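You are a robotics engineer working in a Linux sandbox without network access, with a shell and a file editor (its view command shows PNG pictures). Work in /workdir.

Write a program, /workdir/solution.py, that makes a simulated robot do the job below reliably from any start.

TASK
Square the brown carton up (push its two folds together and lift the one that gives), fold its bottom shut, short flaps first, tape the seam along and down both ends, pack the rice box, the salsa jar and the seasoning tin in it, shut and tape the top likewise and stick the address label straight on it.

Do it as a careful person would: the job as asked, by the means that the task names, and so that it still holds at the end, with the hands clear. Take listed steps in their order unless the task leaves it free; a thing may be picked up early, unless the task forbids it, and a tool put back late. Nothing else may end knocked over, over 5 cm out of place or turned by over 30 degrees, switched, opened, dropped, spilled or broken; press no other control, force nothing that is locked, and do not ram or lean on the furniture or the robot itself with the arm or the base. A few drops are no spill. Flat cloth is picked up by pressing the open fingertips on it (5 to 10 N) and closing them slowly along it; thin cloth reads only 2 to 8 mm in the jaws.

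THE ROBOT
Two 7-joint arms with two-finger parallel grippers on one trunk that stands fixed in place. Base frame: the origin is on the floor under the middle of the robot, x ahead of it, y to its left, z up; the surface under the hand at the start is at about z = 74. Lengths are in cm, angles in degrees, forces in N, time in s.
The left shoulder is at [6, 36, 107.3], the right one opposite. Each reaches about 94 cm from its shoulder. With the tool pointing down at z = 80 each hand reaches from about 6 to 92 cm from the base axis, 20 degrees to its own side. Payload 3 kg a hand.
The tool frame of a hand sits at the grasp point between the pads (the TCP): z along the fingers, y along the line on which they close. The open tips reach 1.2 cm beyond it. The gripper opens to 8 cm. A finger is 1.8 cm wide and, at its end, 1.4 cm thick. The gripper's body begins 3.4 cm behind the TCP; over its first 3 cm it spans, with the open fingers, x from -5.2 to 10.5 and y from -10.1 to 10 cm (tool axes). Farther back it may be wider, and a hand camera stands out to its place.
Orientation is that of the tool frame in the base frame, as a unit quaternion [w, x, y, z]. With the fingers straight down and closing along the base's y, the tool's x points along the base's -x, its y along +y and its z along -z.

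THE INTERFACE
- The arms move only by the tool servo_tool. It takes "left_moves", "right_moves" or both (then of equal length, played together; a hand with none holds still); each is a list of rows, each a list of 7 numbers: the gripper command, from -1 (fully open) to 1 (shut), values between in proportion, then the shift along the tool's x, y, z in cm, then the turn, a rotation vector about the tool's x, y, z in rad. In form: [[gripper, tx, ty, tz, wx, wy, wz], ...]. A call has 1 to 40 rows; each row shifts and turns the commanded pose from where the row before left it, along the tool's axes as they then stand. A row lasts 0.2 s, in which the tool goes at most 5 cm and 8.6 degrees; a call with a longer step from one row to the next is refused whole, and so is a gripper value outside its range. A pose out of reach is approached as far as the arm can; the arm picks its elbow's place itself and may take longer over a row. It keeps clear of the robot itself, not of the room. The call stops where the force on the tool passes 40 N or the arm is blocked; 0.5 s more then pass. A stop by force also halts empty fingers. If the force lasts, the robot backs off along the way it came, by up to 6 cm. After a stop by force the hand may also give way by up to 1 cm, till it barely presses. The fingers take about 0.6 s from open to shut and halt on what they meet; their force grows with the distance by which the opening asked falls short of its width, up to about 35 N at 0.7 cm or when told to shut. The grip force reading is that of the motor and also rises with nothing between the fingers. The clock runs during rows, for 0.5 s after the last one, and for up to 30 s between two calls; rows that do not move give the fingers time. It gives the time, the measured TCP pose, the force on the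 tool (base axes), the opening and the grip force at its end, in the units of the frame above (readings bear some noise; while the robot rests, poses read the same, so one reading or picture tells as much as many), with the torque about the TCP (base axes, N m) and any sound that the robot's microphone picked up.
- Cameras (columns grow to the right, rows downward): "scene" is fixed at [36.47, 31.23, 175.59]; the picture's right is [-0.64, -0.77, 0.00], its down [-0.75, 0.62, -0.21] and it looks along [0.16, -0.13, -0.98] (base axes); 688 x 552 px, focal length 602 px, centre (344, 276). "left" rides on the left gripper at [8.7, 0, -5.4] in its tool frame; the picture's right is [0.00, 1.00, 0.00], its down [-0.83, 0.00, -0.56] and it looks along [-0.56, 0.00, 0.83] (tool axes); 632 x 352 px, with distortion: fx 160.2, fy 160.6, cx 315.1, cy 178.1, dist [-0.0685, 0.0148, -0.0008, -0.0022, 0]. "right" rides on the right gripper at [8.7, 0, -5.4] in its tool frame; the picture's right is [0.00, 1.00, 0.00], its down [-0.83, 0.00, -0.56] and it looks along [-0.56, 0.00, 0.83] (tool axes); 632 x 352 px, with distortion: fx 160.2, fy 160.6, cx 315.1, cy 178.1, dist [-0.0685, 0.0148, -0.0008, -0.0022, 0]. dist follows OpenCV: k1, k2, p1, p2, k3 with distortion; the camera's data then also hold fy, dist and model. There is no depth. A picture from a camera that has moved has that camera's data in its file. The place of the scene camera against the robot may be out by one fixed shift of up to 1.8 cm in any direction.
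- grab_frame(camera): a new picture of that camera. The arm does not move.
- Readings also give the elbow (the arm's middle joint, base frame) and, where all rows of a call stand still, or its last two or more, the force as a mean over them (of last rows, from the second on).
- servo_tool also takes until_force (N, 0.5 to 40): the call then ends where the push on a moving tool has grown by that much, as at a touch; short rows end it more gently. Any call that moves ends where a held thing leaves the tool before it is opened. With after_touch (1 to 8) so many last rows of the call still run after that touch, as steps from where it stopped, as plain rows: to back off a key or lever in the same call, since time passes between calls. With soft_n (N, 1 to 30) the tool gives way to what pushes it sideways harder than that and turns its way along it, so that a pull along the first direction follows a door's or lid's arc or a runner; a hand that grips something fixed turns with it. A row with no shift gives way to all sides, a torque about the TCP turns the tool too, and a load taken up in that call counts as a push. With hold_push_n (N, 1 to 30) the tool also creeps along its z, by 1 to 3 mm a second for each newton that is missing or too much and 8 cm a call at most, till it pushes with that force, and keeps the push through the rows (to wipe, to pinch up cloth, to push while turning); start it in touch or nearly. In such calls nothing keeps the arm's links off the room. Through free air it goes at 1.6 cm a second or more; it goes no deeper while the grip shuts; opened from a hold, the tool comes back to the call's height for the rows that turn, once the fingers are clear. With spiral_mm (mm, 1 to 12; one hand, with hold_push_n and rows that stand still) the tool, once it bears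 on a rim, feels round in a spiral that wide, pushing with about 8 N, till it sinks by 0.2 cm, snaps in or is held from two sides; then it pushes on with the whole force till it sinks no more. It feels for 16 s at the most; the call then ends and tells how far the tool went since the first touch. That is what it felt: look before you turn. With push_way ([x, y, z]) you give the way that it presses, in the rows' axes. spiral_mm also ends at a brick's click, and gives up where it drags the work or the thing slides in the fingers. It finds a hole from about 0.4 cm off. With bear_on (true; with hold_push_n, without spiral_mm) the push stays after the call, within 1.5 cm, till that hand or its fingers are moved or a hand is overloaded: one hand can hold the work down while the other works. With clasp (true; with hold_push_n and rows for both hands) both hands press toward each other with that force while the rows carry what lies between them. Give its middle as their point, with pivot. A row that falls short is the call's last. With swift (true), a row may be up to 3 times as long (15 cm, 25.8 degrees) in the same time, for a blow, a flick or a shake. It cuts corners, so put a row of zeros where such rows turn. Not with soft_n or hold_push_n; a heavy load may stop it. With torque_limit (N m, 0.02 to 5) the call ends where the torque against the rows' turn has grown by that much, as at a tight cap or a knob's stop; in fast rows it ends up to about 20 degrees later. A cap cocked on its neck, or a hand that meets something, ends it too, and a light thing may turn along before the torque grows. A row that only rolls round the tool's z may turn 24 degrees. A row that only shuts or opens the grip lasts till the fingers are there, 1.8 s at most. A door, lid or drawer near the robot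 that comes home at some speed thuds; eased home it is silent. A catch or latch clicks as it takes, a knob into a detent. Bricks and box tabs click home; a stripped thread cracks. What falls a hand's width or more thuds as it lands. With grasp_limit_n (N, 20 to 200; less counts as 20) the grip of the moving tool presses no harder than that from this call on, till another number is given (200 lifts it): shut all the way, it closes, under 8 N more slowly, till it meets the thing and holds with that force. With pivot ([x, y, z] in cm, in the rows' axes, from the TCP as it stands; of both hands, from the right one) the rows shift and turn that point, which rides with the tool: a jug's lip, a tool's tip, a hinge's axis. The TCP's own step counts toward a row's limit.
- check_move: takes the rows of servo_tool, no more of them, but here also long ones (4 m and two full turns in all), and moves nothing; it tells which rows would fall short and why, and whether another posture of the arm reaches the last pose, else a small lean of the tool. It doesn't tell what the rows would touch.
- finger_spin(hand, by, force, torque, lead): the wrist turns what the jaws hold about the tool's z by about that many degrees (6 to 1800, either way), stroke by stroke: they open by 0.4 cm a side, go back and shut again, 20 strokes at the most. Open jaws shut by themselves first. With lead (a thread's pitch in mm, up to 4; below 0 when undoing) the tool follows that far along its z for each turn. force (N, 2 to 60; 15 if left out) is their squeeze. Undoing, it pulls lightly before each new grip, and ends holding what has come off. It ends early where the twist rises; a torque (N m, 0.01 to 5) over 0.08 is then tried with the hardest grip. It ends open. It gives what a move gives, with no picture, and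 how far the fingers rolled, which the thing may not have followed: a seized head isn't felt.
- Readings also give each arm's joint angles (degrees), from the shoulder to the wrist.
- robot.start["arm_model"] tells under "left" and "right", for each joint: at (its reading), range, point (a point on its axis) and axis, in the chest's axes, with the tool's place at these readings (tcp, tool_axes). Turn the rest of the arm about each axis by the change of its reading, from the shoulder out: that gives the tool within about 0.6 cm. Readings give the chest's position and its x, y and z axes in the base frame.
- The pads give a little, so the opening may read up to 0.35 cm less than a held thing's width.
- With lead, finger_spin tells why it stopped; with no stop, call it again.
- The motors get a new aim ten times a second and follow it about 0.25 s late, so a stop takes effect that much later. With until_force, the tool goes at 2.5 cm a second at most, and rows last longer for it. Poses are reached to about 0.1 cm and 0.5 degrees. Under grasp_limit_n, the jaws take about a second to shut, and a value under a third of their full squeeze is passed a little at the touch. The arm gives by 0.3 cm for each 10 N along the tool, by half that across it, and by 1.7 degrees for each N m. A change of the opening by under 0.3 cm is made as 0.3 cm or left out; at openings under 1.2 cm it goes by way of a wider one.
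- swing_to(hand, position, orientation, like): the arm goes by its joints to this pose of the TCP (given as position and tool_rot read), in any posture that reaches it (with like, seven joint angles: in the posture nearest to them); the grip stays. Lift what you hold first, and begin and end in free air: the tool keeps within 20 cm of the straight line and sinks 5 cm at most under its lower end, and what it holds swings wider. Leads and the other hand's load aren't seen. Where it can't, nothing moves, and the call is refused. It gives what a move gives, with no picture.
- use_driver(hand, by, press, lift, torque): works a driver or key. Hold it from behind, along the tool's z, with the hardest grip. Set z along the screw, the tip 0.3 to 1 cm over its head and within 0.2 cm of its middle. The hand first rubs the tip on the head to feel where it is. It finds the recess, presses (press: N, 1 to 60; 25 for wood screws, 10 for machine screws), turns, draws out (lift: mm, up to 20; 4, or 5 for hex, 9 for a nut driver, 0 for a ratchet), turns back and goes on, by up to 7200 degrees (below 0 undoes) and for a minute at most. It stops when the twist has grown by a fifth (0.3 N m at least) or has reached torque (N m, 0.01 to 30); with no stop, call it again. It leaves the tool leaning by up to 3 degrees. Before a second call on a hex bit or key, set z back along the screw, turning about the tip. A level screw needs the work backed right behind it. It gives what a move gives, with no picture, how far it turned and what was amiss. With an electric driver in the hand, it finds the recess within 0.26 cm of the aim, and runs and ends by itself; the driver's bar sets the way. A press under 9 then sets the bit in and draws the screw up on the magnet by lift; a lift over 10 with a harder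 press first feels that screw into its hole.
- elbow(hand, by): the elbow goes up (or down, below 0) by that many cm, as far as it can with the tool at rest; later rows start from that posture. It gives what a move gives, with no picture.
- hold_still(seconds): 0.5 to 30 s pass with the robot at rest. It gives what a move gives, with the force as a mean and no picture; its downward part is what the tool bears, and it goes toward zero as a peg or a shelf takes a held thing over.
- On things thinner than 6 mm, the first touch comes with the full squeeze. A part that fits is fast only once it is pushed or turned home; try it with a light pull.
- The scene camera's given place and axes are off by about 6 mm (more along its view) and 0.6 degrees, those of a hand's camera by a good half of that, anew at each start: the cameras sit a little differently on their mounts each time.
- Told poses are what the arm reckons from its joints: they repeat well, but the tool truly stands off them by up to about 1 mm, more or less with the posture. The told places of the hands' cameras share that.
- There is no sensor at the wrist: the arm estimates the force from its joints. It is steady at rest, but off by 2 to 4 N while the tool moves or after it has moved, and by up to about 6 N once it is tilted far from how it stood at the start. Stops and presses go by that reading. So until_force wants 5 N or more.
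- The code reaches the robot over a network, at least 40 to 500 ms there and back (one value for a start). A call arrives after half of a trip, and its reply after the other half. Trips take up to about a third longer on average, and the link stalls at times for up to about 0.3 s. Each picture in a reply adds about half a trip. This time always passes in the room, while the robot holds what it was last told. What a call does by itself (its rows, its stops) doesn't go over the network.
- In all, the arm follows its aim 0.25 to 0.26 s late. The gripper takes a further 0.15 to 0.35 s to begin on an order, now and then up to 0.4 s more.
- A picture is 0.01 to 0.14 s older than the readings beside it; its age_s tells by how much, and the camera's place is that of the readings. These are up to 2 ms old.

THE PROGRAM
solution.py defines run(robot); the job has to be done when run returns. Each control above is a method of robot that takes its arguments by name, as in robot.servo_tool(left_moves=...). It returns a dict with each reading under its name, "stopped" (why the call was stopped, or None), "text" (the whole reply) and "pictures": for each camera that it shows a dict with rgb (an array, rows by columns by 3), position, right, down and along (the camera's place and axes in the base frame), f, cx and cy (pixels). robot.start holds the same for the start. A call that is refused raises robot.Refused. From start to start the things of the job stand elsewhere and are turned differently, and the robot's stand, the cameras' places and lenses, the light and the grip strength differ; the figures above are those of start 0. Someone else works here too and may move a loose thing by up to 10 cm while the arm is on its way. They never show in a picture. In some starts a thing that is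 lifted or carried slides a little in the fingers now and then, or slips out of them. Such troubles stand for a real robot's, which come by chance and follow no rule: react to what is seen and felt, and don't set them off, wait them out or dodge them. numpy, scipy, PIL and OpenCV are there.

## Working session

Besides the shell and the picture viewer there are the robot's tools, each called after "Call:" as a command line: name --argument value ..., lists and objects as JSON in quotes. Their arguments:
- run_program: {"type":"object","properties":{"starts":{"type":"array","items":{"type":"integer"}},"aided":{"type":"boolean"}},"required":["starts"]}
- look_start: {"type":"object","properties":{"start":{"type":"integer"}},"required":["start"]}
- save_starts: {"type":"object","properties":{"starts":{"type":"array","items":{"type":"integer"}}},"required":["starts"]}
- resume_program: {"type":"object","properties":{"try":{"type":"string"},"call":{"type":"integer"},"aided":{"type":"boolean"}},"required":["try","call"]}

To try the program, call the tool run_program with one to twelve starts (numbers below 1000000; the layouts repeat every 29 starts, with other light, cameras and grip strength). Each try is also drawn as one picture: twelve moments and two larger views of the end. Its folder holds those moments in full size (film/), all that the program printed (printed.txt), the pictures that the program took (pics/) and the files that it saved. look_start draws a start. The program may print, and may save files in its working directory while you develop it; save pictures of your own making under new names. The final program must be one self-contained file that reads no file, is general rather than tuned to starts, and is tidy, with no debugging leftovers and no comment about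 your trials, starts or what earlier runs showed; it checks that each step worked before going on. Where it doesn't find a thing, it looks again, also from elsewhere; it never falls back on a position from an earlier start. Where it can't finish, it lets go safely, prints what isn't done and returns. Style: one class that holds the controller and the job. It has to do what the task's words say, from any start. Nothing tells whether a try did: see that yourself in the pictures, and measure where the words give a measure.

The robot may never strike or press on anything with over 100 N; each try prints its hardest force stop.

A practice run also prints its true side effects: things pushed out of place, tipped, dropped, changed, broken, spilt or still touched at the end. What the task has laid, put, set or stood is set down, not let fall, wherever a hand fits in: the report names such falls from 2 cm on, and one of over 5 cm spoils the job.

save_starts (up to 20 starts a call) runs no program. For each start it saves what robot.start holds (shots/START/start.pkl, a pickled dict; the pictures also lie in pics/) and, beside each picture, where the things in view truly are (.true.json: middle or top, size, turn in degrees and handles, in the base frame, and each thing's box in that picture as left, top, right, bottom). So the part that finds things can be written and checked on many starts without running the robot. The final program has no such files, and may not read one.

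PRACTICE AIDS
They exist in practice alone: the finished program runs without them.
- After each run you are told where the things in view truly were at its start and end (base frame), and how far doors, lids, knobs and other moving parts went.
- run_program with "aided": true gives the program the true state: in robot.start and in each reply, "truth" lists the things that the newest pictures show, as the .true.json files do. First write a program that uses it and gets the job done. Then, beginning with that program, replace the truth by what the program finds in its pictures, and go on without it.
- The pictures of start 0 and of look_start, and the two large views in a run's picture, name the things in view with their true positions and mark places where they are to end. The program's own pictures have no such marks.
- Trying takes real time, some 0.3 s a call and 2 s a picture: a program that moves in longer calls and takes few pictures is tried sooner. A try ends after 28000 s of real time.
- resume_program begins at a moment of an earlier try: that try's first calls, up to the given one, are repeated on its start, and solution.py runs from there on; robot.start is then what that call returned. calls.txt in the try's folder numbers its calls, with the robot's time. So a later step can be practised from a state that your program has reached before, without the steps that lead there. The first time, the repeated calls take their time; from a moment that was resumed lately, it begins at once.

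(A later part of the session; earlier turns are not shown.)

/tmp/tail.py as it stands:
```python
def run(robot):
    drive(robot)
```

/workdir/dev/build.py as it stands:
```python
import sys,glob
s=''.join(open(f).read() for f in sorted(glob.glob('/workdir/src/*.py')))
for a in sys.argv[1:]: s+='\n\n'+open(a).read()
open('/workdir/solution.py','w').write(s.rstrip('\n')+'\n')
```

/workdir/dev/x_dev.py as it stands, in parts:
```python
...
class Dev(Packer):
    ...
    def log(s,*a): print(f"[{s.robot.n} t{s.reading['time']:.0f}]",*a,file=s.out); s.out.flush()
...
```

```bash
cd /workdir; cat > dev/lg <<'E'
#!/bin/sh
# lg run_startN fromStep [toStep]
sed -n "/STEP $2 /,/STEP ${3:-99} /p" /workdir/runs/$1/log.txt | grep '^\[\|^ l d\|Error' | grep -v '\^\^\|~~' | sed 's/  */ /g; s/\[ /[/g; s/ \]/]/g; s/np.float64//g; s/array//g' | cut -c1-${W:-190}
E
dev/lg 053_start22 2; dev/lg 053_start3 2 | sed -n '3,7p;12,30p';  dev/lg 053_start0 4 5 | grep "felt\|snap\|refus"; dev/lg 053_start0 11; grep -c refused runs/053_start0/log.txt; grep refused runs/053_start0/log.txt | head -5 | sed 's/  */ /g'
```

```text
[24 t70] STEP 2 stand it on its top
[24 t70] chose [50. 14. 0.] 1s
[26 t78] mv l [55.4 28. 91.8] F[-2.4 0.4 1.7] w8.0 r [54. 1. 91.7] F[1.2 -0.7 2.1] w8.0
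[27 t80] mv l [55.3 25.8 90.5] F[-0.8 1.3 2.5] w8.0 r [54.1 3.2 90.4] F[-0.1 -1.4 1.1] w8.0
[28 t83] mv l [55.4 24.2 91.8] F[1.4 14.3 1.1] w8.0 r [54.3 4.9 91.5] F[-1.6 -15. 0.5] w8.0
[29 t84] mv l [55.4 24.1 93.3] F[0.6 12.5 0.3] w8.0 r [54.3 4.9 93.] F[-1.5 -14.2 -0.1] w8.0
[30 t90] mv l [56.1 23.6 90.5] F[-0.2 13.3 1.6] w8.0 r [56.1 4.3 90.3] F[0.9 -16.6 3.1] w8.0
[31 t92] mv l [56. 23.6 89.] F[-0.7 14.1 1.4] w8.0 r [56.2 4.4 89.2] F[1.1 -14.8 11.3] w8.0
[32 t94] mv l [56. 26.9 89.1] F[-0.3 0.6 0.1] w8.0 r [56. 1. 88.9] F[0.5 -1.7 1.1] w8.0
[33 t95] mv l [56. 28.4 97.1] F[-0.3 0.4 -0.7] w8.0 r [55.9 -0.5 97.] F[2.6 -2.3 1.2] w8.0
[37 t101] see tube [50.4 13.8 0.] 0.74 moved [0.4 -0.2 0.] [50.6, 22.2, 87.1] yaw 180.0 tilt 90 baT2 baW90 leW90 riW90
[37 t101] merits tube=0.73 tall=0.64
[37 t101] STEP 3 fold its bottom
[39 t110] mv l [68.3 12.9 101.6] F[-1.5 0.2 -0.4] w8.0 r [32. 14.6 99.9] F[-0.7 0.3 -0.1] w8.0
[40 t112] mv l [63.5 12.9 93.2] F[-4.6 -1. 7.8] w8.0 r [37.5 14.6 93.2] F[5.7 -0.1 8.6] w8.0
[41 t114] mv l [64.7 12.9 89.7] F[-4.6 -1.5 2.6] w8.0 r [36.3 14.6 89.5] F[4.3 0.1 2.4] w8.0
[42 t117] mv l [67. 13. 104.2] F[-0.2 -0.9 -0.6] w8.0 r [33.5 14.6 102.9] F[-1.1 0.8 0.8] w8.0
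[43 t120] mv l [50.5 24.7 97.5] F[-1.2 1. -0.4] w8.0 r [50.5 2.8 97.3] F[1.7 -0.1 1.7] w8.0
[44 t125] >> [] stopped in row 20 (left hand): the force on the tool passed its limit at 41 N (the reading
[45 t126] >> [] stopped in row 5 (left hand): the force on the tool passed its limit at 42 N (the readings
[45 t126] mv l [51.1 18.6 93.9] F[1.1 1. 7.3] w8.0 r [51. 9.1 94.1] F[0.9 -1.8 7.1] w8.0
 raise RuntimeError(stopped)
RuntimeError: stopped in row 5 (left hand): the force on the tool passed its limit at 42 N (the readings are from after the stop); the commanded pose is now the measured one
 l d[0 0 0.] r[0 -0 -0.] F[1.1 1 7.3] q[-74 -7 90 141 48 42 -112.] | r d[0 0 0.] r[0 -0 -0.] F[0.9 -1.8 7.1] q[4 24 40 120 8 25 -57.] gap 4.8 28 28
[45 t126] END real 123
[28 t83] swing left [-58. 33. 48. 102. 59. 94. -32.] off 1.0
[30 t89] mv l [70.7 34.3 91.8] F[-2.9 1.4 1.2] w8.0 r [67.7 7.2 91.8] F[1.2 0.5 -1.8] w8.0
[31 t90] mv l [70.4 32.1 90.5] F[-0.9 0.9 0.3] w7.97 r [68. 9.4 90.6] F[0.4 -2.1 0.8] w7.97
[32 t93] mv l [70.3 30.5 91.7] F[1.8 12.9 1.2] w8.0 r [68.3 11.1 91.6] F[-1. -13.2 -1.7] w8.0
[33 t95] mv l [70.3 30.5 93.3] F[-0.4 12. -1.7] w8.0 r [68.4 11.1 93.2] F[-1.1 -12.3 -3.5] w8.0
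[41 t111] see tube [60.4 12. -5.5] 0.79 moved [0.4 0. 0.5] [61.4, 20.1, 87.1] yaw 174.0 tilt 90 baT2 baW90 leW90 riW90
[41 t111] merits tube=0.79 tall=0.65
[41 t111] STEP 3 fold its bottom
[42 t117] swing left [-46. 32. 78. 102. -34. 55. -67.] off 1.0
[43 t120] m folded", lambda: self.perform(either_way(folding_bottom())))),
 raise RuntimeError(stopped)
RuntimeError: the right hand fell short
 l d[0 0 0.] r[-0 0 0.] F[-0.2 -1.3 -0.8] q[-46 32 78 102 -34 55 -66.] | r d[0 0 0.] r[-0 -0 -0.] F[-0.1 1 -0.9] q[10 6 45 108 -1 59 -17.] gap 1.7 9 12
[43 t120] END real 122
[74 t178] felt [-1.4 -0.1 0.] [3.6 -1. -2.]
[82 t190] felt [0. 0. -1.2] [0.8 0.6 8.1]
[96 t221] felt [1.4 0.1 0.] [-4.5 -1.8 0.9]
[98 t226] >> ['heard: snap'] 
[236 t480] STEP 11 fold its top
[238 t488] mv l [60. 21.9 90.3] F[0. -1.1 -1.5] w7.96 r [22.2 13.2 90.] F[-0.4 0.3 -0.4] w7.96
[239 t492] mv l [47.1 23.7 85.9] F[0.5 -1.1 4.6] w7.96 r [35.2 11.3 86.] F[1.5 1.7 5.9] w8.0
[240 t494] mv l [44.8 23.2 85.4] F[-0.2 -0.7 3.8] w7.98 r [35.2 11.3 85.2] F[0.9 1.6 6.1] w7.98
[241 t495] mv r [33.4 10.9 90.] F[1. 0.2 0.1] w7.96
[241 t495] : self.perform(either_way(folding_top())))),
 raise RuntimeError(stopped)
RuntimeError: the right hand fell short
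 l d[0 0 0.] r[0 -0 0.] F[-0.7 -1 4.9] q[-15 3 34 157 25 17 -83.] | r d[0 0 0.] r[0 -0 0.] F[1 0.2 0.1] q[-5 26 62 132 -31 31 -22.] gap 1.4 10 12
[241 t495] END real 488
4
[198 t421] refused right [-62. 4. 108. 110. 6. 92. 90.] [-51. -36. 86. 104. 38. 89. 105.] 3 it found no way there; nothing moved
[198 t421] refused right [-62. 4. 108. 110. 6. 92. 90.] [-51. -36. 86. 104. 38. 89. 105.] 2 it found no way there; nothing moved
[199 t421] refused right [-62. 4. 108. 110. 6. 92. 90.] [-52. -41. 84. 104. 42. 91. 102.] 2 it found no way there; nothing moved
[200 t421] refused right [-62. 4. 108. 110. 6. 92. 90.] [-55. -55. 77. 102. 54. 101. 95.] 2 it found no way there; nothing moved
```

```bash
cd /workdir; ls; wc -l src/*.py; cat dev/go.sh
```

```text
dev
pics
runs
shots
solution.py
src
start0
  142 src/a_head.py
   87 src/a_models.py
  203 src/b_sight.py
  220 src/b_ways.py
  269 src/c_motion.py
  299 src/d_job.py
 1220 total
#!/bin/sh
# usage: go.sh "args of drive" [appendix]
cd /workdir; printf 'def run(robot):\n    drive(robot%s)\n' "${1:+,$1}" > /tmp/tail.py; python dev/build.py dev/x_dev.py ${2:-/tmp/tail.py}; python -c "import ast;ast.parse(open('solution.py').read())"
```

```bash
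cd /workdir; cat src/a_head.py src/a_models.py
```

```text
"""Erect a carton, tape its bottom, pack it, tape its top and label it.

Lengths are in cm and angles in degrees. A pose is a 4 x 4 matrix, a way is a list of poses, and
a place is (x, y, yaw) on the table.
"""
import heapq
import itertools
import re
import time

import cv2
import numpy as np
from scipy.spatial import ConvexHull
from scipy.spatial.transform import Rotation

HANDS = ("left", "right")
SIDE = {"left": 1, "right": -1}
OTHER = {"left": "right", "right": "left"}
X, Y, Z = np.eye(3)
TABLE = 74.0
HIGH = 112.0            # a hand at this height is above everything on the table
TIP = 1.2               # the fingertips reach this far beyond the TCP
OPEN = 8.0
UNFIT = 20.0            # a plan that costs this much cannot be carried out


def shift(x=0.0, y=0.0, z=0.0):
    pose = np.eye(4)
    pose[:3, 3] = x, y, z
    return pose


def turn(axis, angle):
    pose = np.eye(4)
    pose[:3, :3] = Rotation.from_rotvec(np.asarray(axis) * np.radians(angle)).as_matrix()
    return pose


def frame(place, z=TABLE):
    return shift(place[0], place[1], z) @ turn(Z, place[2])


def pointing(fingers, camera):
    """The tool's orientation with its fingers and its camera's side along these unit vectors."""
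    pose = np.eye(4)
    pose[:3, :3] = np.column_stack([camera, np.cross(fingers, camera), fingers])
    return pose


def at_height(pose, z):
    return shift(z=z - pose[2, 3]) @ pose


def apply(pose, points):
    return np.asarray(points) @ np.swapaxes(pose[..., :3, :3], -1, -2) + pose[..., None, :3, 3]


def wrap(angle, period=360):
    return (angle + period / 2) % period - period / 2


def sin(angle):
    return np.sin(np.radians(angle))


def cos(angle):
    return np.cos(np.radians(angle))


def stretch(ways, step, angle):
    """Fill in ways that are played together, so that no step or turn is longer than given."""
    filled = {hand: [way[0]] for hand, way in ways.items()}
    for ends in zip(*(zip(way, way[1:]) for way in ways.values())):
        moves = [(b[:3, 3] - a[:3, 3], Rotation.from_matrix(a[:3, :3].T @ b[:3, :3]).as_rotvec())
                 for a, b in ends]
        count = int(np.ceil(max(max(np.linalg.norm(move) / step, np.degrees(np.linalg.norm(spin)) / angle)
                                for move, spin in moves) - 1e-6)) or 1
        shares = np.arange(1, count + 1)[:, None] / count
        for way, (a, _), (move, spin) in zip(filled.values(), ends, moves):
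            poses = np.tile(a, (count, 1, 1))
            poses[:, :3, 3] += shares * move
            poses[:, :3, :3] = a[:3, :3] @ Rotation.from_rotvec(shares * spin).as_matrix()
            way.extend(poses)
    return {hand: np.array(way) for hand, way in filled.items()}


def stray(poses):
    """How far a swing through these poses leaves the straight line, as a share of what the robot allows."""
    points = poses[..., :3, 3]
    line = np.linspace(points[..., 0, :], points[..., -1, :], points.shape[-2], axis=-2)
    return np.maximum(np.linalg.norm(points - line, axis=-1).max(-1) / 20, (line[..., 2].min(-1) - points[..., 2].min(-1)) / 5)


def block(pose, low, high):
    """An obstacle: a box between two corners in the axes of a pose."""
    low, high = np.array(low, float), np.array(high, float)
    return np.linalg.inv(pose @ shift(*(low + high) / 2)), (high - low) / 2


def clearance(balls, blocks):
    """The gap between each ball (x, y, z, radius) and the nearest block."""
    gap = np.full(balls.shape[:-1], 99.0)
    for inverse, half in blocks:
        out = np.abs(balls[..., :3] @ inverse[:3, :3].T + inverse[:3, 3]) - half
        gap = np.minimum(gap, np.linalg.norm(np.maximum(out, 0), axis=-1) + np.minimum(out.max(-1), 0))
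    return gap - balls[..., 3]


def crowding(gap, wanted):
    """A cost that rises as a gap falls below the wanted one, and rules out an overlap."""
    return 4 * np.clip(1 - gap / wanted, 0, None) ** 2 + UNFIT * (gap < 0)


def cheapest(options):
    """The best of some (choice, costs), or None. The costs are iterators, read only as far as needed."""
    heap = [(0.0, index, 0.0, choice, costs) for index, (choice, costs) in enumerate(options)]
    give_up = time.process_time() + 90
    while heap and time.process_time() < give_up:
        rank, index, total, choice, costs = heapq.heappop(heap)
        cost = next(costs, None)
        if cost is None:
            return choice
        if total + cost < UNFIT:
            heapq.heappush(heap, (rank + cost - 0.5, index, total + cost, choice, costs))
    return None


def hand_balls(poses, opening=OPEN, load=()):
    """Balls that fill the gripper, its camera, the wrist and a load at each of the poses."""
    balls = [(0, y, z, radius) for y in np.linspace(-8.1, 8.1, 7) for z, radius in ((-5.5, 2.1), (-9, 2.5))]
    balls += [(-3.5, 0, -6.5, 1.9), (8.9, 0, -6.8, 2.0), (5, 0, -9, 1.4),
              (0, 0, -14, 4.6), (0, 0, -19, 4.8), (0, 0, -24, 4.8)]
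    for side in (1, -1):
        balls += [(0, side * (opening / 2 + out), z, radius)
                  for out, z, radius in ((0.6, 0.3, 0.9), (0.8, -1.0, 0.95), (1.5, -2.4, 1.2))]
    return placed(np.asarray(poses), np.array([*balls, *load]))


def placed(poses, balls):
    centres = apply(poses, balls[:, :3])
    return np.concatenate([centres, np.broadcast_to(balls[:, 3:], centres.shape[:-1] + (1,))], -1)



def box(xs, ys, zs):
    return np.array(list(itertools.product(xs, ys, zs)), float)


def drum(x, y, radius, zs):
    return np.array([(x + radius * cos(a), y + radius * sin(a), z) for a in range(0, 360, 15) for z in zs])


def both_ways(half):
    return -half, half


def bounds(name):
    points = np.concatenate([points for _, points in MODELS[name]])
    return points.min(0), points.max(0)


def lattice(low, high):
    """Small balls that fill a box."""
    points = box(*(np.linspace(a, b, 2 + int((b - a) / 3)) for a, b in zip(low, high)))
    return np.c_[points, np.zeros(len(points))]


def blocks_of(name, place):
    if name == "leaflet":
        return [block(frame(place) @ LEAFLET, (0, -21.5, -20), (25, 21.5, 31))]
    if name == "jar":
        return [block(frame(place) @ turn(Z, a), (-2.7, -1.5, -5), (2.7, 1.5, 7)) for a in (0, 60, 120)]
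    return [block(frame(place), points.min(0) - 5 * Z * (points[:, 2].min() < 2), points.max(0))
            for _, points in MODELS[name]]


def carton(hinge, short, long):
    """The standing carton, with its upper flaps folded in by these angles."""
    parts = [box(both_ways(LONG + SKIN), both_ways(WIDE + SKIN), (0, hinge + SKIN))]
    for side in (1, -1):
        parts.append(np.concatenate([box((side * (LONG - out * sin(short)),), both_ways(WIDE - 0.3),
                                         (hinge - 0.35 + out * cos(short),)) for out in (0, FLAP)]))
        parts.append(np.concatenate([box(both_ways(LONG - 0.2), (side * (WIDE - out * sin(long)),),
                                         (hinge + out * cos(long),)) for out in (0, FLAP)]))
    return [("card", part) for part in parts]


LONG, WIDE = 11.65, 8.2             # from the carton's middle to the hinges of its short and long flaps
WALL, FLAP = 10.1, 8.05             # the height of its walls and of its flaps
UPTURNED, UPRIGHT = 18.2, 10.4      # the height of the upper hinges, upside down and the right way up
SKIN = 0.15                         # its outer faces lie this far outside the hinges
PAD_EDGE = [(0.76, 5.0, 0.95), (0.76, 5.0, -0.44), (-0.98, 5.0, -0.44)]     # of the open finger at +y
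RIM = 0.8
LEAFLET = shift(-9.6) @ turn(Y, 34)     # the leaflet leans back from its lower edge

# Hue (or None), saturation and brightness of each colour, where the table's grey has brightness 1.
COLOURS = {"brown": ((15, 38), (0.24, 0.9), (0.2, 9)), "card": ((15, 46), (0.2, 1.1), (-0.1, 9)),
           "yellow": ((35, 55), (0.45, 2), (0.3, 9)),
           "gold": ((33, 58), (0.28, 2), (0.3, 9)), "red": ((-18, 14), (0.36, 2), (0.2, 9)),
           "orange": ((16, 36), (0.45, 2), (0.3, 9)), "green": ((85, 175), (0.22, 2), (-1, 9)),
           "white": (None, (-1, 0.25), (1.25, 9)), "silver": (None, (-1, 0.28), (1.22, 99)),
           "slate": ((170, 280), (-0.02, 0.6), (-1, 0.9)), "dark": (None, (-1, 0.45), (-1, 0.5))}

# A model is a list of convex parts, each in front of those before it, with the colours that it may show.
MODELS = {
    "flat": [("brown", box(both_ways(13.1), both_ways(19.5), (0.3, 0.9)))],
    "tall": [("card", box(both_ways(13.1), both_ways(WIDE + SKIN), (0, 2 * (LONG + SKIN))))],
    "tube": carton(UPTURNED, 0, 0), "bottom folded": carton(UPTURNED, 90, 46),
    "bottom taped": carton(UPTURNED, 90, 90),
    "on its side": [("card", box((-13.1, 5.3), both_ways(WIDE + SKIN), (0, 2 * (LONG + SKIN))))],
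    "open": carton(UPRIGHT, 0, 0), "spread": carton(UPRIGHT, -41, -19),
    "top folded": carton(UPRIGHT, 60, 46), "top taped": carton(UPRIGHT, 90, 90),
    "rice": [("yellow", box(both_ways(5.25), both_ways(2.0), (0, 7.2)))],
    "jar": [("red white", drum(0, 0, 2.7, (0, 5.8))), ("gold white", drum(0, 0, 2.6, (6.0, 7.0)))],
    "tin": [("green silver", box(both_ways(2.8), both_ways(1.7), (0, 7.0))),
            ("silver", box(both_ways(2.8), both_ways(1.7), (7.0, 7.4)))],
    "gun": [("red", box((-15.2, -2.4), (-2.8, -0.6), (1.3, 4.5))),
            ("orange dark", np.r_[drum(14.2, -5.15, 1.1, (0.9, 5.3)), box((6.0,), (2.0,), (0.9, 5.3))]),
            ("orange", drum(3.6, 0.9, 5.3, (0.9, 5.4))), ("red", drum(3.6, 0.9, 3.8, (5.5,)))],
    "label": [("slate dark", box((-3.3, 8.5), both_ways(6.0), (0, 7.4))),
              ("white", box(both_ways(5.7), both_ways(3.8), (7.5,)))],
    "leaflet": [(colour, apply(LEAFLET, box((0,), ys, zs))) for colour, ys, zs in (
        ("white", both_ways(21), (0, 10)), ("brown", (-4.4, 4.4), (2.3, 7.8)), ("brown", (-18.5, -9), (1.2, 8.2)))],
}
GOODS = "rice", "jar", "tin"
THINGS = "leaflet", "gun", "label", *GOODS
SEEN, WELL_SEEN = 0.1, 0.4      # the merits of a fit that shows a thing, and of one that leaves no doubt
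YAWS = {"jar": (0,), "flat": range(0, 180, 15), "rice": range(0, 180, 20), "tin": range(0, 180, 30),
        "leaflet": range(-75, 76, 15)}
```

```bash
cd /workdir; cat src/b_ways.py
```

```text
# The hands' ways in the carton's frame: x runs along the seam, away from the robot, and z up from the table.
# A script is a list of moves; each is the length of its steps and a list of (left, right) poses, in which
# None holds a hand still.

def touching(point, orientation, part=(0, 0, TIP)):
    """The pose in which a part of the tool, given in its own axes, is at a point."""
    return shift(*point) @ orientation @ shift(*np.negative(part))


def opposite(pose):
    return pose, turn(Z, 180) @ pose


def only(hand, poses):
    return [(pose, None) if hand == "left" else (None, pose) for pose in poses]


def raised(pair, height):
    return [shift(z=height) @ pose for pose in pair]


def either_way(script):
    """A script, and its image in a mirror along the seam, in which the hands exchange their parts."""
    mirror = np.diag([1.0, -1.0, 1.0, 1.0])
    return script, [(step, [[None if pose is None else mirror @ pose @ mirror for pose in pair[::-1]] for pair in pairs])
                    for step, pairs in script]


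def ways_of(script, pose=shift(z=TABLE)):
    return {hand: [pose @ each for each in itertools.accumulate(way, lambda a, b: a if b is None else b)]
            for hand, way in zip(HANDS, zip(*(pair for _, pairs in script for pair in pairs)))}


def sliding(start, end, far_hand, lift):
    """Clasp the flat carton by the ends of its flaps, and take it from one place to another."""
    def ends(place, gap, height):
        pair = [frame(place, height) @ touching((side * (13.1 + gap), 0, 0.15), pointing(-Z, -X), (side * 0.9, 0, TIP))
                for side in (1, -1)]
        return pair if far_hand == "left" else pair[::-1]

    return [(3, [ends(start, 1, 12), ends(start, 1, 2)]), (1, [ends(start, 1, 0)]), (0.4, [ends(start, -0.55, 0)]),
            (1.5, [ends(start + share * (end - start), -0.55, lift) for share in np.linspace(0, 1, 13)]),
            (1, [ends(end, -0.55, 0)]), (0.6, [ends(end, 1, 0)]), (3, [ends(end, 1, 12)])]


def squaring(lean):
    """Push the folds together and lift the right one; bend the walls past square, so that they spring back to it."""
    def folds(opened, push=0.0, tipped=None, right_tilt=None):
        if tipped is None:
            tipped = np.interp(opened, (10, 30, 50, 90, 130, 160), (0, 6, 20, 37, 55, 68))
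        lifted = opened - tipped
        left_tilt = 45 if right_tilt else np.interp(lifted, (10, 24, 30, 80), (-lean, 0, 0, 45))
        corner = np.array([0, 8 if right_tilt else np.interp(opened, (50, 125), (-3.5, 8)), 0.35])
        right_tilt = right_tilt or np.interp(lifted, (3, 12), (-lean, 0)) + np.interp(tipped, (20, 70), (0, 45))
        out = np.interp(opened, (2, 60), (0, 0.3)) - push
        return (touching(corner + (0, 23 * cos(tipped) + out, 23 * sin(tipped)), turn(X, -left_tilt) @ pointing(-Z, Y),
                         (-0.9, 0, np.interp(tipped, (0, 10), (1.0, 0.4)))),
                touching(corner + (0, -16 * cos(lifted) - out, 16 * sin(lifted)),
                         turn(X, right_tilt) @ pointing(-Z, -Y), (-0.9, 0, 0.45)))

    opening = [folds(angle, np.interp(angle, (6, 12, 20, 30, 50), (1.05, 0.7, 0.4, 0.25, 0)))
               for angle in (4, 6, 9, 12, 16, *range(20, 131, 5), 133)]
    back = [folds(angle, 0, np.interp(angle, (95, 133), (60, 56.3)), 45) for angle in range(125, 99, -5)]
    back += [folds(angle, 0, tipped, tilt)
             for angle, tipped, tilt in ((97, 65, 42), (95, 72, 38), (93, 80, 35), (92, 86, 34))]
    left, right = back[-1]
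    return [(3, [raised(folds(2, -1), 12), raised(folds(2, -1), 2)]), (1, [folds(2, -1)]), (0.5, [folds(2, 1.05)]),
            (1, opening[:12]), (1, opening[12:]), (1, opening[-1:] * 38), (1, back), (0.5, [(shift(y=6) @ left, shift(y=-2) @ right)]),
            (3, [(shift(0, 9, 3) @ left, shift(0, -3, 14) @ right)])]


def turning(start, end, quarter, lift=1.5):
    """Clasp the long walls and roll the carton on by a quarter turn: 1 upturns it, 2 and 3 set it upright."""
    (along, up), hands_roll, squeeze = {1: ((-6, -2), -90, 0.5), 2: ((5.5, -1.5), -20, 0.5),
                                        3: ((5.5, WALL / 2 + 3), -90, 1.1)}[quarter]
    rise = 1.3 if quarter == 1 else 0       # rising as they close, the hands let a leaning carton square itself
    corners = box(both_ways(LONG + 0.2), (0,), (-13.1 if quarter == 1 else -WALL / 2 - 0.25, 13.1))

    def clasp(share, gap, height=0):
        roll = turn(Y, 90 * (quarter + share))
        body = frame(start + share * (end - start), height - apply(roll, corners)[:, 2].min())
        return [body @ shift(*apply(roll, [(along, side * (WIDE + SKIN + gap + TIP), up)])[0])
                @ turn(Y, hands_roll + 90 * share) @ pointing(-side * Y, Z) for side in (1, -1)]

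    return [(3, [clasp(0, 5, 8), clasp(0, 4)]), (1, [clasp(0, 1.8, -rise)]), (0.3, [clasp(0, -squeeze)]),
            (1, [clasp(0, -squeeze, lift)]), (2, [clasp(share, -squeeze, lift) for share in np.linspace(0, 1, 13)]),
            (0.7, [clasp(1, -squeeze)]), (1, [clasp(1, 1), clasp(1, 3.5)]), (3, [clasp(1, 5, 8)])]


def short_flaps(hinge, inward, up, aside=0, yaw=0):
    """The inner fingers at the short flaps, so far inward of their hinges and above them."""
    far, near = (touching((LONG - inward, aside, hinge - 0.35 + up),
                          turn(Y, lean) @ turn(Z, yaw) @ turn(X, -10) @ pointing(-Z, Y), (0, -5.4, TIP))
                 for lean in (np.interp(inward, (-1, 3), (-18, 0)), 0))
    return far, turn(Z, 180) @ near


def long_flaps(hinge, inward, up, lean=20):
    return opposite(touching((0, WIDE - inward, hinge + up), turn(X, -lean) @ pointing(-Z, Y), (-0.9, 0, TIP)))


def round_the_corners(hinge):
    return opposite(shift(11, 13, hinge + 11) @ turn(X, -15) @ pointing(-Z, Y))


def folding_bottom():
    """Fold the short flaps far in, so that they spring back level, and then the long ones."""
    def short(*points):
        return [short_flaps(UPTURNED, *point, yaw=-10) for point in points]

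    def long(*points):
        return [long_flaps(UPTURNED, *point, 25) for point in points]

    return [(3, short((-2, 11), (-1.5, 7))), (1.5, short((0, 7), (1.2, 6.6), (2.6, 5.2), (3.6, 3), (3.8, 0))),
            (1.5, short((3.8, -2), (3.3, -3.4), (2.6, -3.5))), (2.5, short((3.6, -3.2), (3.8, 0), (3, 4), (0, 10))),
            (3, [round_the_corners(UPTURNED), *long((-4, 11), (-1.5, 4.6))]),
            (0.8, long(*((radius * sin(angle), radius * cos(angle)) for radius, angle in np.linspace((4.6, 0), (5, 88), 9)))),
            (3, long((4, 4), (-1, 9), (-8, 12)))]


def spreading():
    """Bend the top flaps outward, to make room for the hands."""
    return [(3, [short_flaps(UPRIGHT, 2.8, up) for up in (12, 6.2)]),
            (1.5, [short_flaps(UPRIGHT, 1.4 - 6.3 * sin(a), 6.3 * cos(a) + 0.2 * sin(a)) for a in np.linspace(0, 85, 7)]),
            (2.5, [short_flaps(UPRIGHT, -2, 6), short_flaps(UPRIGHT, -1, 12)]),
            (3, [round_the_corners(UPRIGHT), long_flaps(UPRIGHT, 3.6, 12), long_flaps(UPRIGHT, 3.6, 6)]),
            (1.5, [long_flaps(UPRIGHT, 1.9 - 6 * sin(a), 6 * cos(a) + 0.6) for a in np.linspace(0, 45, 5)]),
            (3, [long_flaps(UPRIGHT, 2, 8), long_flaps(UPRIGHT, 0, 14)])]


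def folding_top():
    """Fold the short flaps; the left hand holds both down while the right hand shuts its long flap on them."""
    def short(*points):
        return [(short_flaps(UPRIGHT, inward + 9.4, *rest)[0], short_flaps(UPRIGHT, inward, *rest)[1])
                for inward, *rest in points]

    def long(hand, *points):
        return only(hand, [long_flaps(UPRIGHT, *point)[HANDS.index(hand)] for point in points])

    def one(hand, *points):
        return only(hand, [pair[HANDS.index(hand)] for pair in short(*points)])

    arc = (-2.5, 6.6), (0, 7), (1.2, 6.6), (2.6, 5.7), (3.4, 4.5), (4, 2.5), (4.2, 0.3)
    return [(3, short((-7.5, 11), (-7, 4.8))),
            (1.5, short((-5, 5), (-2.5, 6.3), (0, 6.8, 0.5), (1.2, 6.6, 1.5), (2.6, 5.7, 2.7), (4, 4, 3.5),
                        (5, 2.4, 4.5), (5.2, 0.6, 4.5))),
            (1.5, one("right", (5.2, -0.2, 4.5)) + one("left", (7.65, 0.6, 4.5), (7.65, 0.1, 4.5))),
            (3, one("right", (4, 3, 4.5), (2, 11, 4.5)) + only("right", round_the_corners(UPRIGHT)[1:])
             + long("right", (-5.5, 11), (-4.3, 6.3))),
            (1.5, long("right", *arc)),
            (3, one("left", (7.65, 11, 4.5)) + long("left", (-5.5, 11), (-4.3, 6.3))), (1.5, long("left", *arc)),
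            (3, [long_flaps(UPRIGHT, *point) for point in ((4, 4), (-1, 9), (-8, 14))])]


GUN_GRIP = shift(-4, -1.7, 2.6) @ pointing(-Z, -X)      # the hand on the gun's handle, in the gun's frame
ROLLER = shift(14.2, -5.15, 2.6)
GUN_BALLS = placed(np.linalg.inv(GUN_GRIP), np.array(
    [(x, -1.7, 2.9, 1.6) for x in (-14, -11, -8)]
    + [(x, y, z, radius) for z in (1.2, 4.6) for x, y, radius in (
        (14.2, -5.15, 1.2), (12, -2.5, 1.2), (10, 0, 1.2), *((3.6 + 4.1 * cos(a), 0.9 + 4.1 * sin(a), 1.2) for a in range(0, 360, 45)))]))


def rolling(hinge, along, up, tilt):
    """The right hand, with the gun's roller at a point and its handle raised by the tilt."""
    return shift(along, 0, hinge + up) @ turn(Y, tilt) @ turn(X, 90) @ np.linalg.inv(ROLLER) @ GUN_GRIP


def pressing(hinge, along, up, tilt):
    """The left hand, with one finger on each long flap."""
    return touching((along, 0, hinge + up), turn(Y, -tilt) @ pointing(-Z, -X), (0.9 * np.sign(tilt), 0, TIP))


def taping(hinge):
    """Roll the tape up the far wall, along the seam and down the near wall, and draw the gun off to cut it.

    Each part but the first begins where the roller is felt to bear on a face.
    """
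    def gun(*points):
        return only("right", [rolling(hinge, *point) for point in points])

    def holder(*points):
        return only("left", [pressing(hinge, *point) for point in points])

    aside = only("left", [shift(y=6) @ pressing(hinge, -9, 5, 20), shift(y=18) @ pressing(hinge, -3, 9, 0)])
    return ([(3, [(pressing(hinge, -8.5, 12, 40), rolling(hinge, 15, 10, 90))] + holder((-8.5, 7, 40))),
             (1.5, holder((-8.5, 1, 40))), (0.4, holder((-8.5, -0.35, 40))), (3, gun((15, -5, 90), (13.8, -5, 90)))],
            [(1, gun((12.4, -5, 90), (12.4, -0.6, 90))),
             (0.5, gun((12.9, 0.6, 90), (12.6, 1.6, 90), (11.6, 2, 90), (10.3, 2, 90)))],
            [(1, gun((10.3, 1, 90), (-3, 1, 90))), (3, holder((-8.5, 3, 40)) + aside),
             (1, gun((-4, 1, 75), (-5, 0.95, 60), (-6, 0.8, 45), (-7, 0.7, 32))),
             (3, [(shift(y=12) @ pressing(hinge, 7, 10, 0), None)] + holder((7, 10, 0), (7, 1.5, 0))),
             (0.3, holder((7, -0.45, 0))), (1, gun((-11.3, 0.7, 32))),
             (0.5, gun((-12.6, 1.1, 32), (-13.8, 0.5, 32), (-13.8, -1.3, 32)))],
            [(1, gun((-12.4, -1.3, 32), (-12.4, -7, 32))), (1, gun((-15, -7, 33), (-19, -7, 46), (-23.5, -7, 60))),
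             (3, [(shift(y=10) @ pressing(hinge, 7, 14, 0), rolling(hinge, -23.5, 4, 60))])])


FLOOR = 0.65        # the height of the carton's floor
SLOTS = {"rice": (4.6, 2.7), "jar": (-4.7, -3.2), "tin": (-4.7, 3.2)}       # where the TCP lets each go


def grasps(name):
    """The ways to hold a thing from above: (cost, the hand's pose in the thing's frame, the width held)."""
    if name == "gun":
        return [(0, GUN_GRIP, 2.2)]
    length, width, height = np.ptp(bounds(name), axis=0)
    options = {"rice": [(off / 3, yaw, off, width) for yaw in (0, 180) for off in (1.2, 2.4)],
               "tin": [(0, yaw, 0, width) for yaw in (0, 180)] + [(1.5, yaw, 0, length) for yaw in (90, 270)],
               "jar": [(0, yaw, 0, width) for yaw in range(0, 360, 30)]}[name]
    return [(cost, turn(Z, yaw) @ shift(off, 0, height - 0.6) @ pointing(-Z, -X), held) for cost, yaw, off, held in options]


def stowing(name, grasp, width):
    """The hand's pose when a thing, leaning inward, touches the carton's floor with one edge."""
    x, y = SLOTS[name]
    out = np.sign(x)
    return (shift(x - out * width / 2, y, FLOOR) @ turn(Y, -8 * out) @ shift(out * width / 2, 0, grasp[2, 3])
            @ pointing(-Z, -np.sign(y) * Y))
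```

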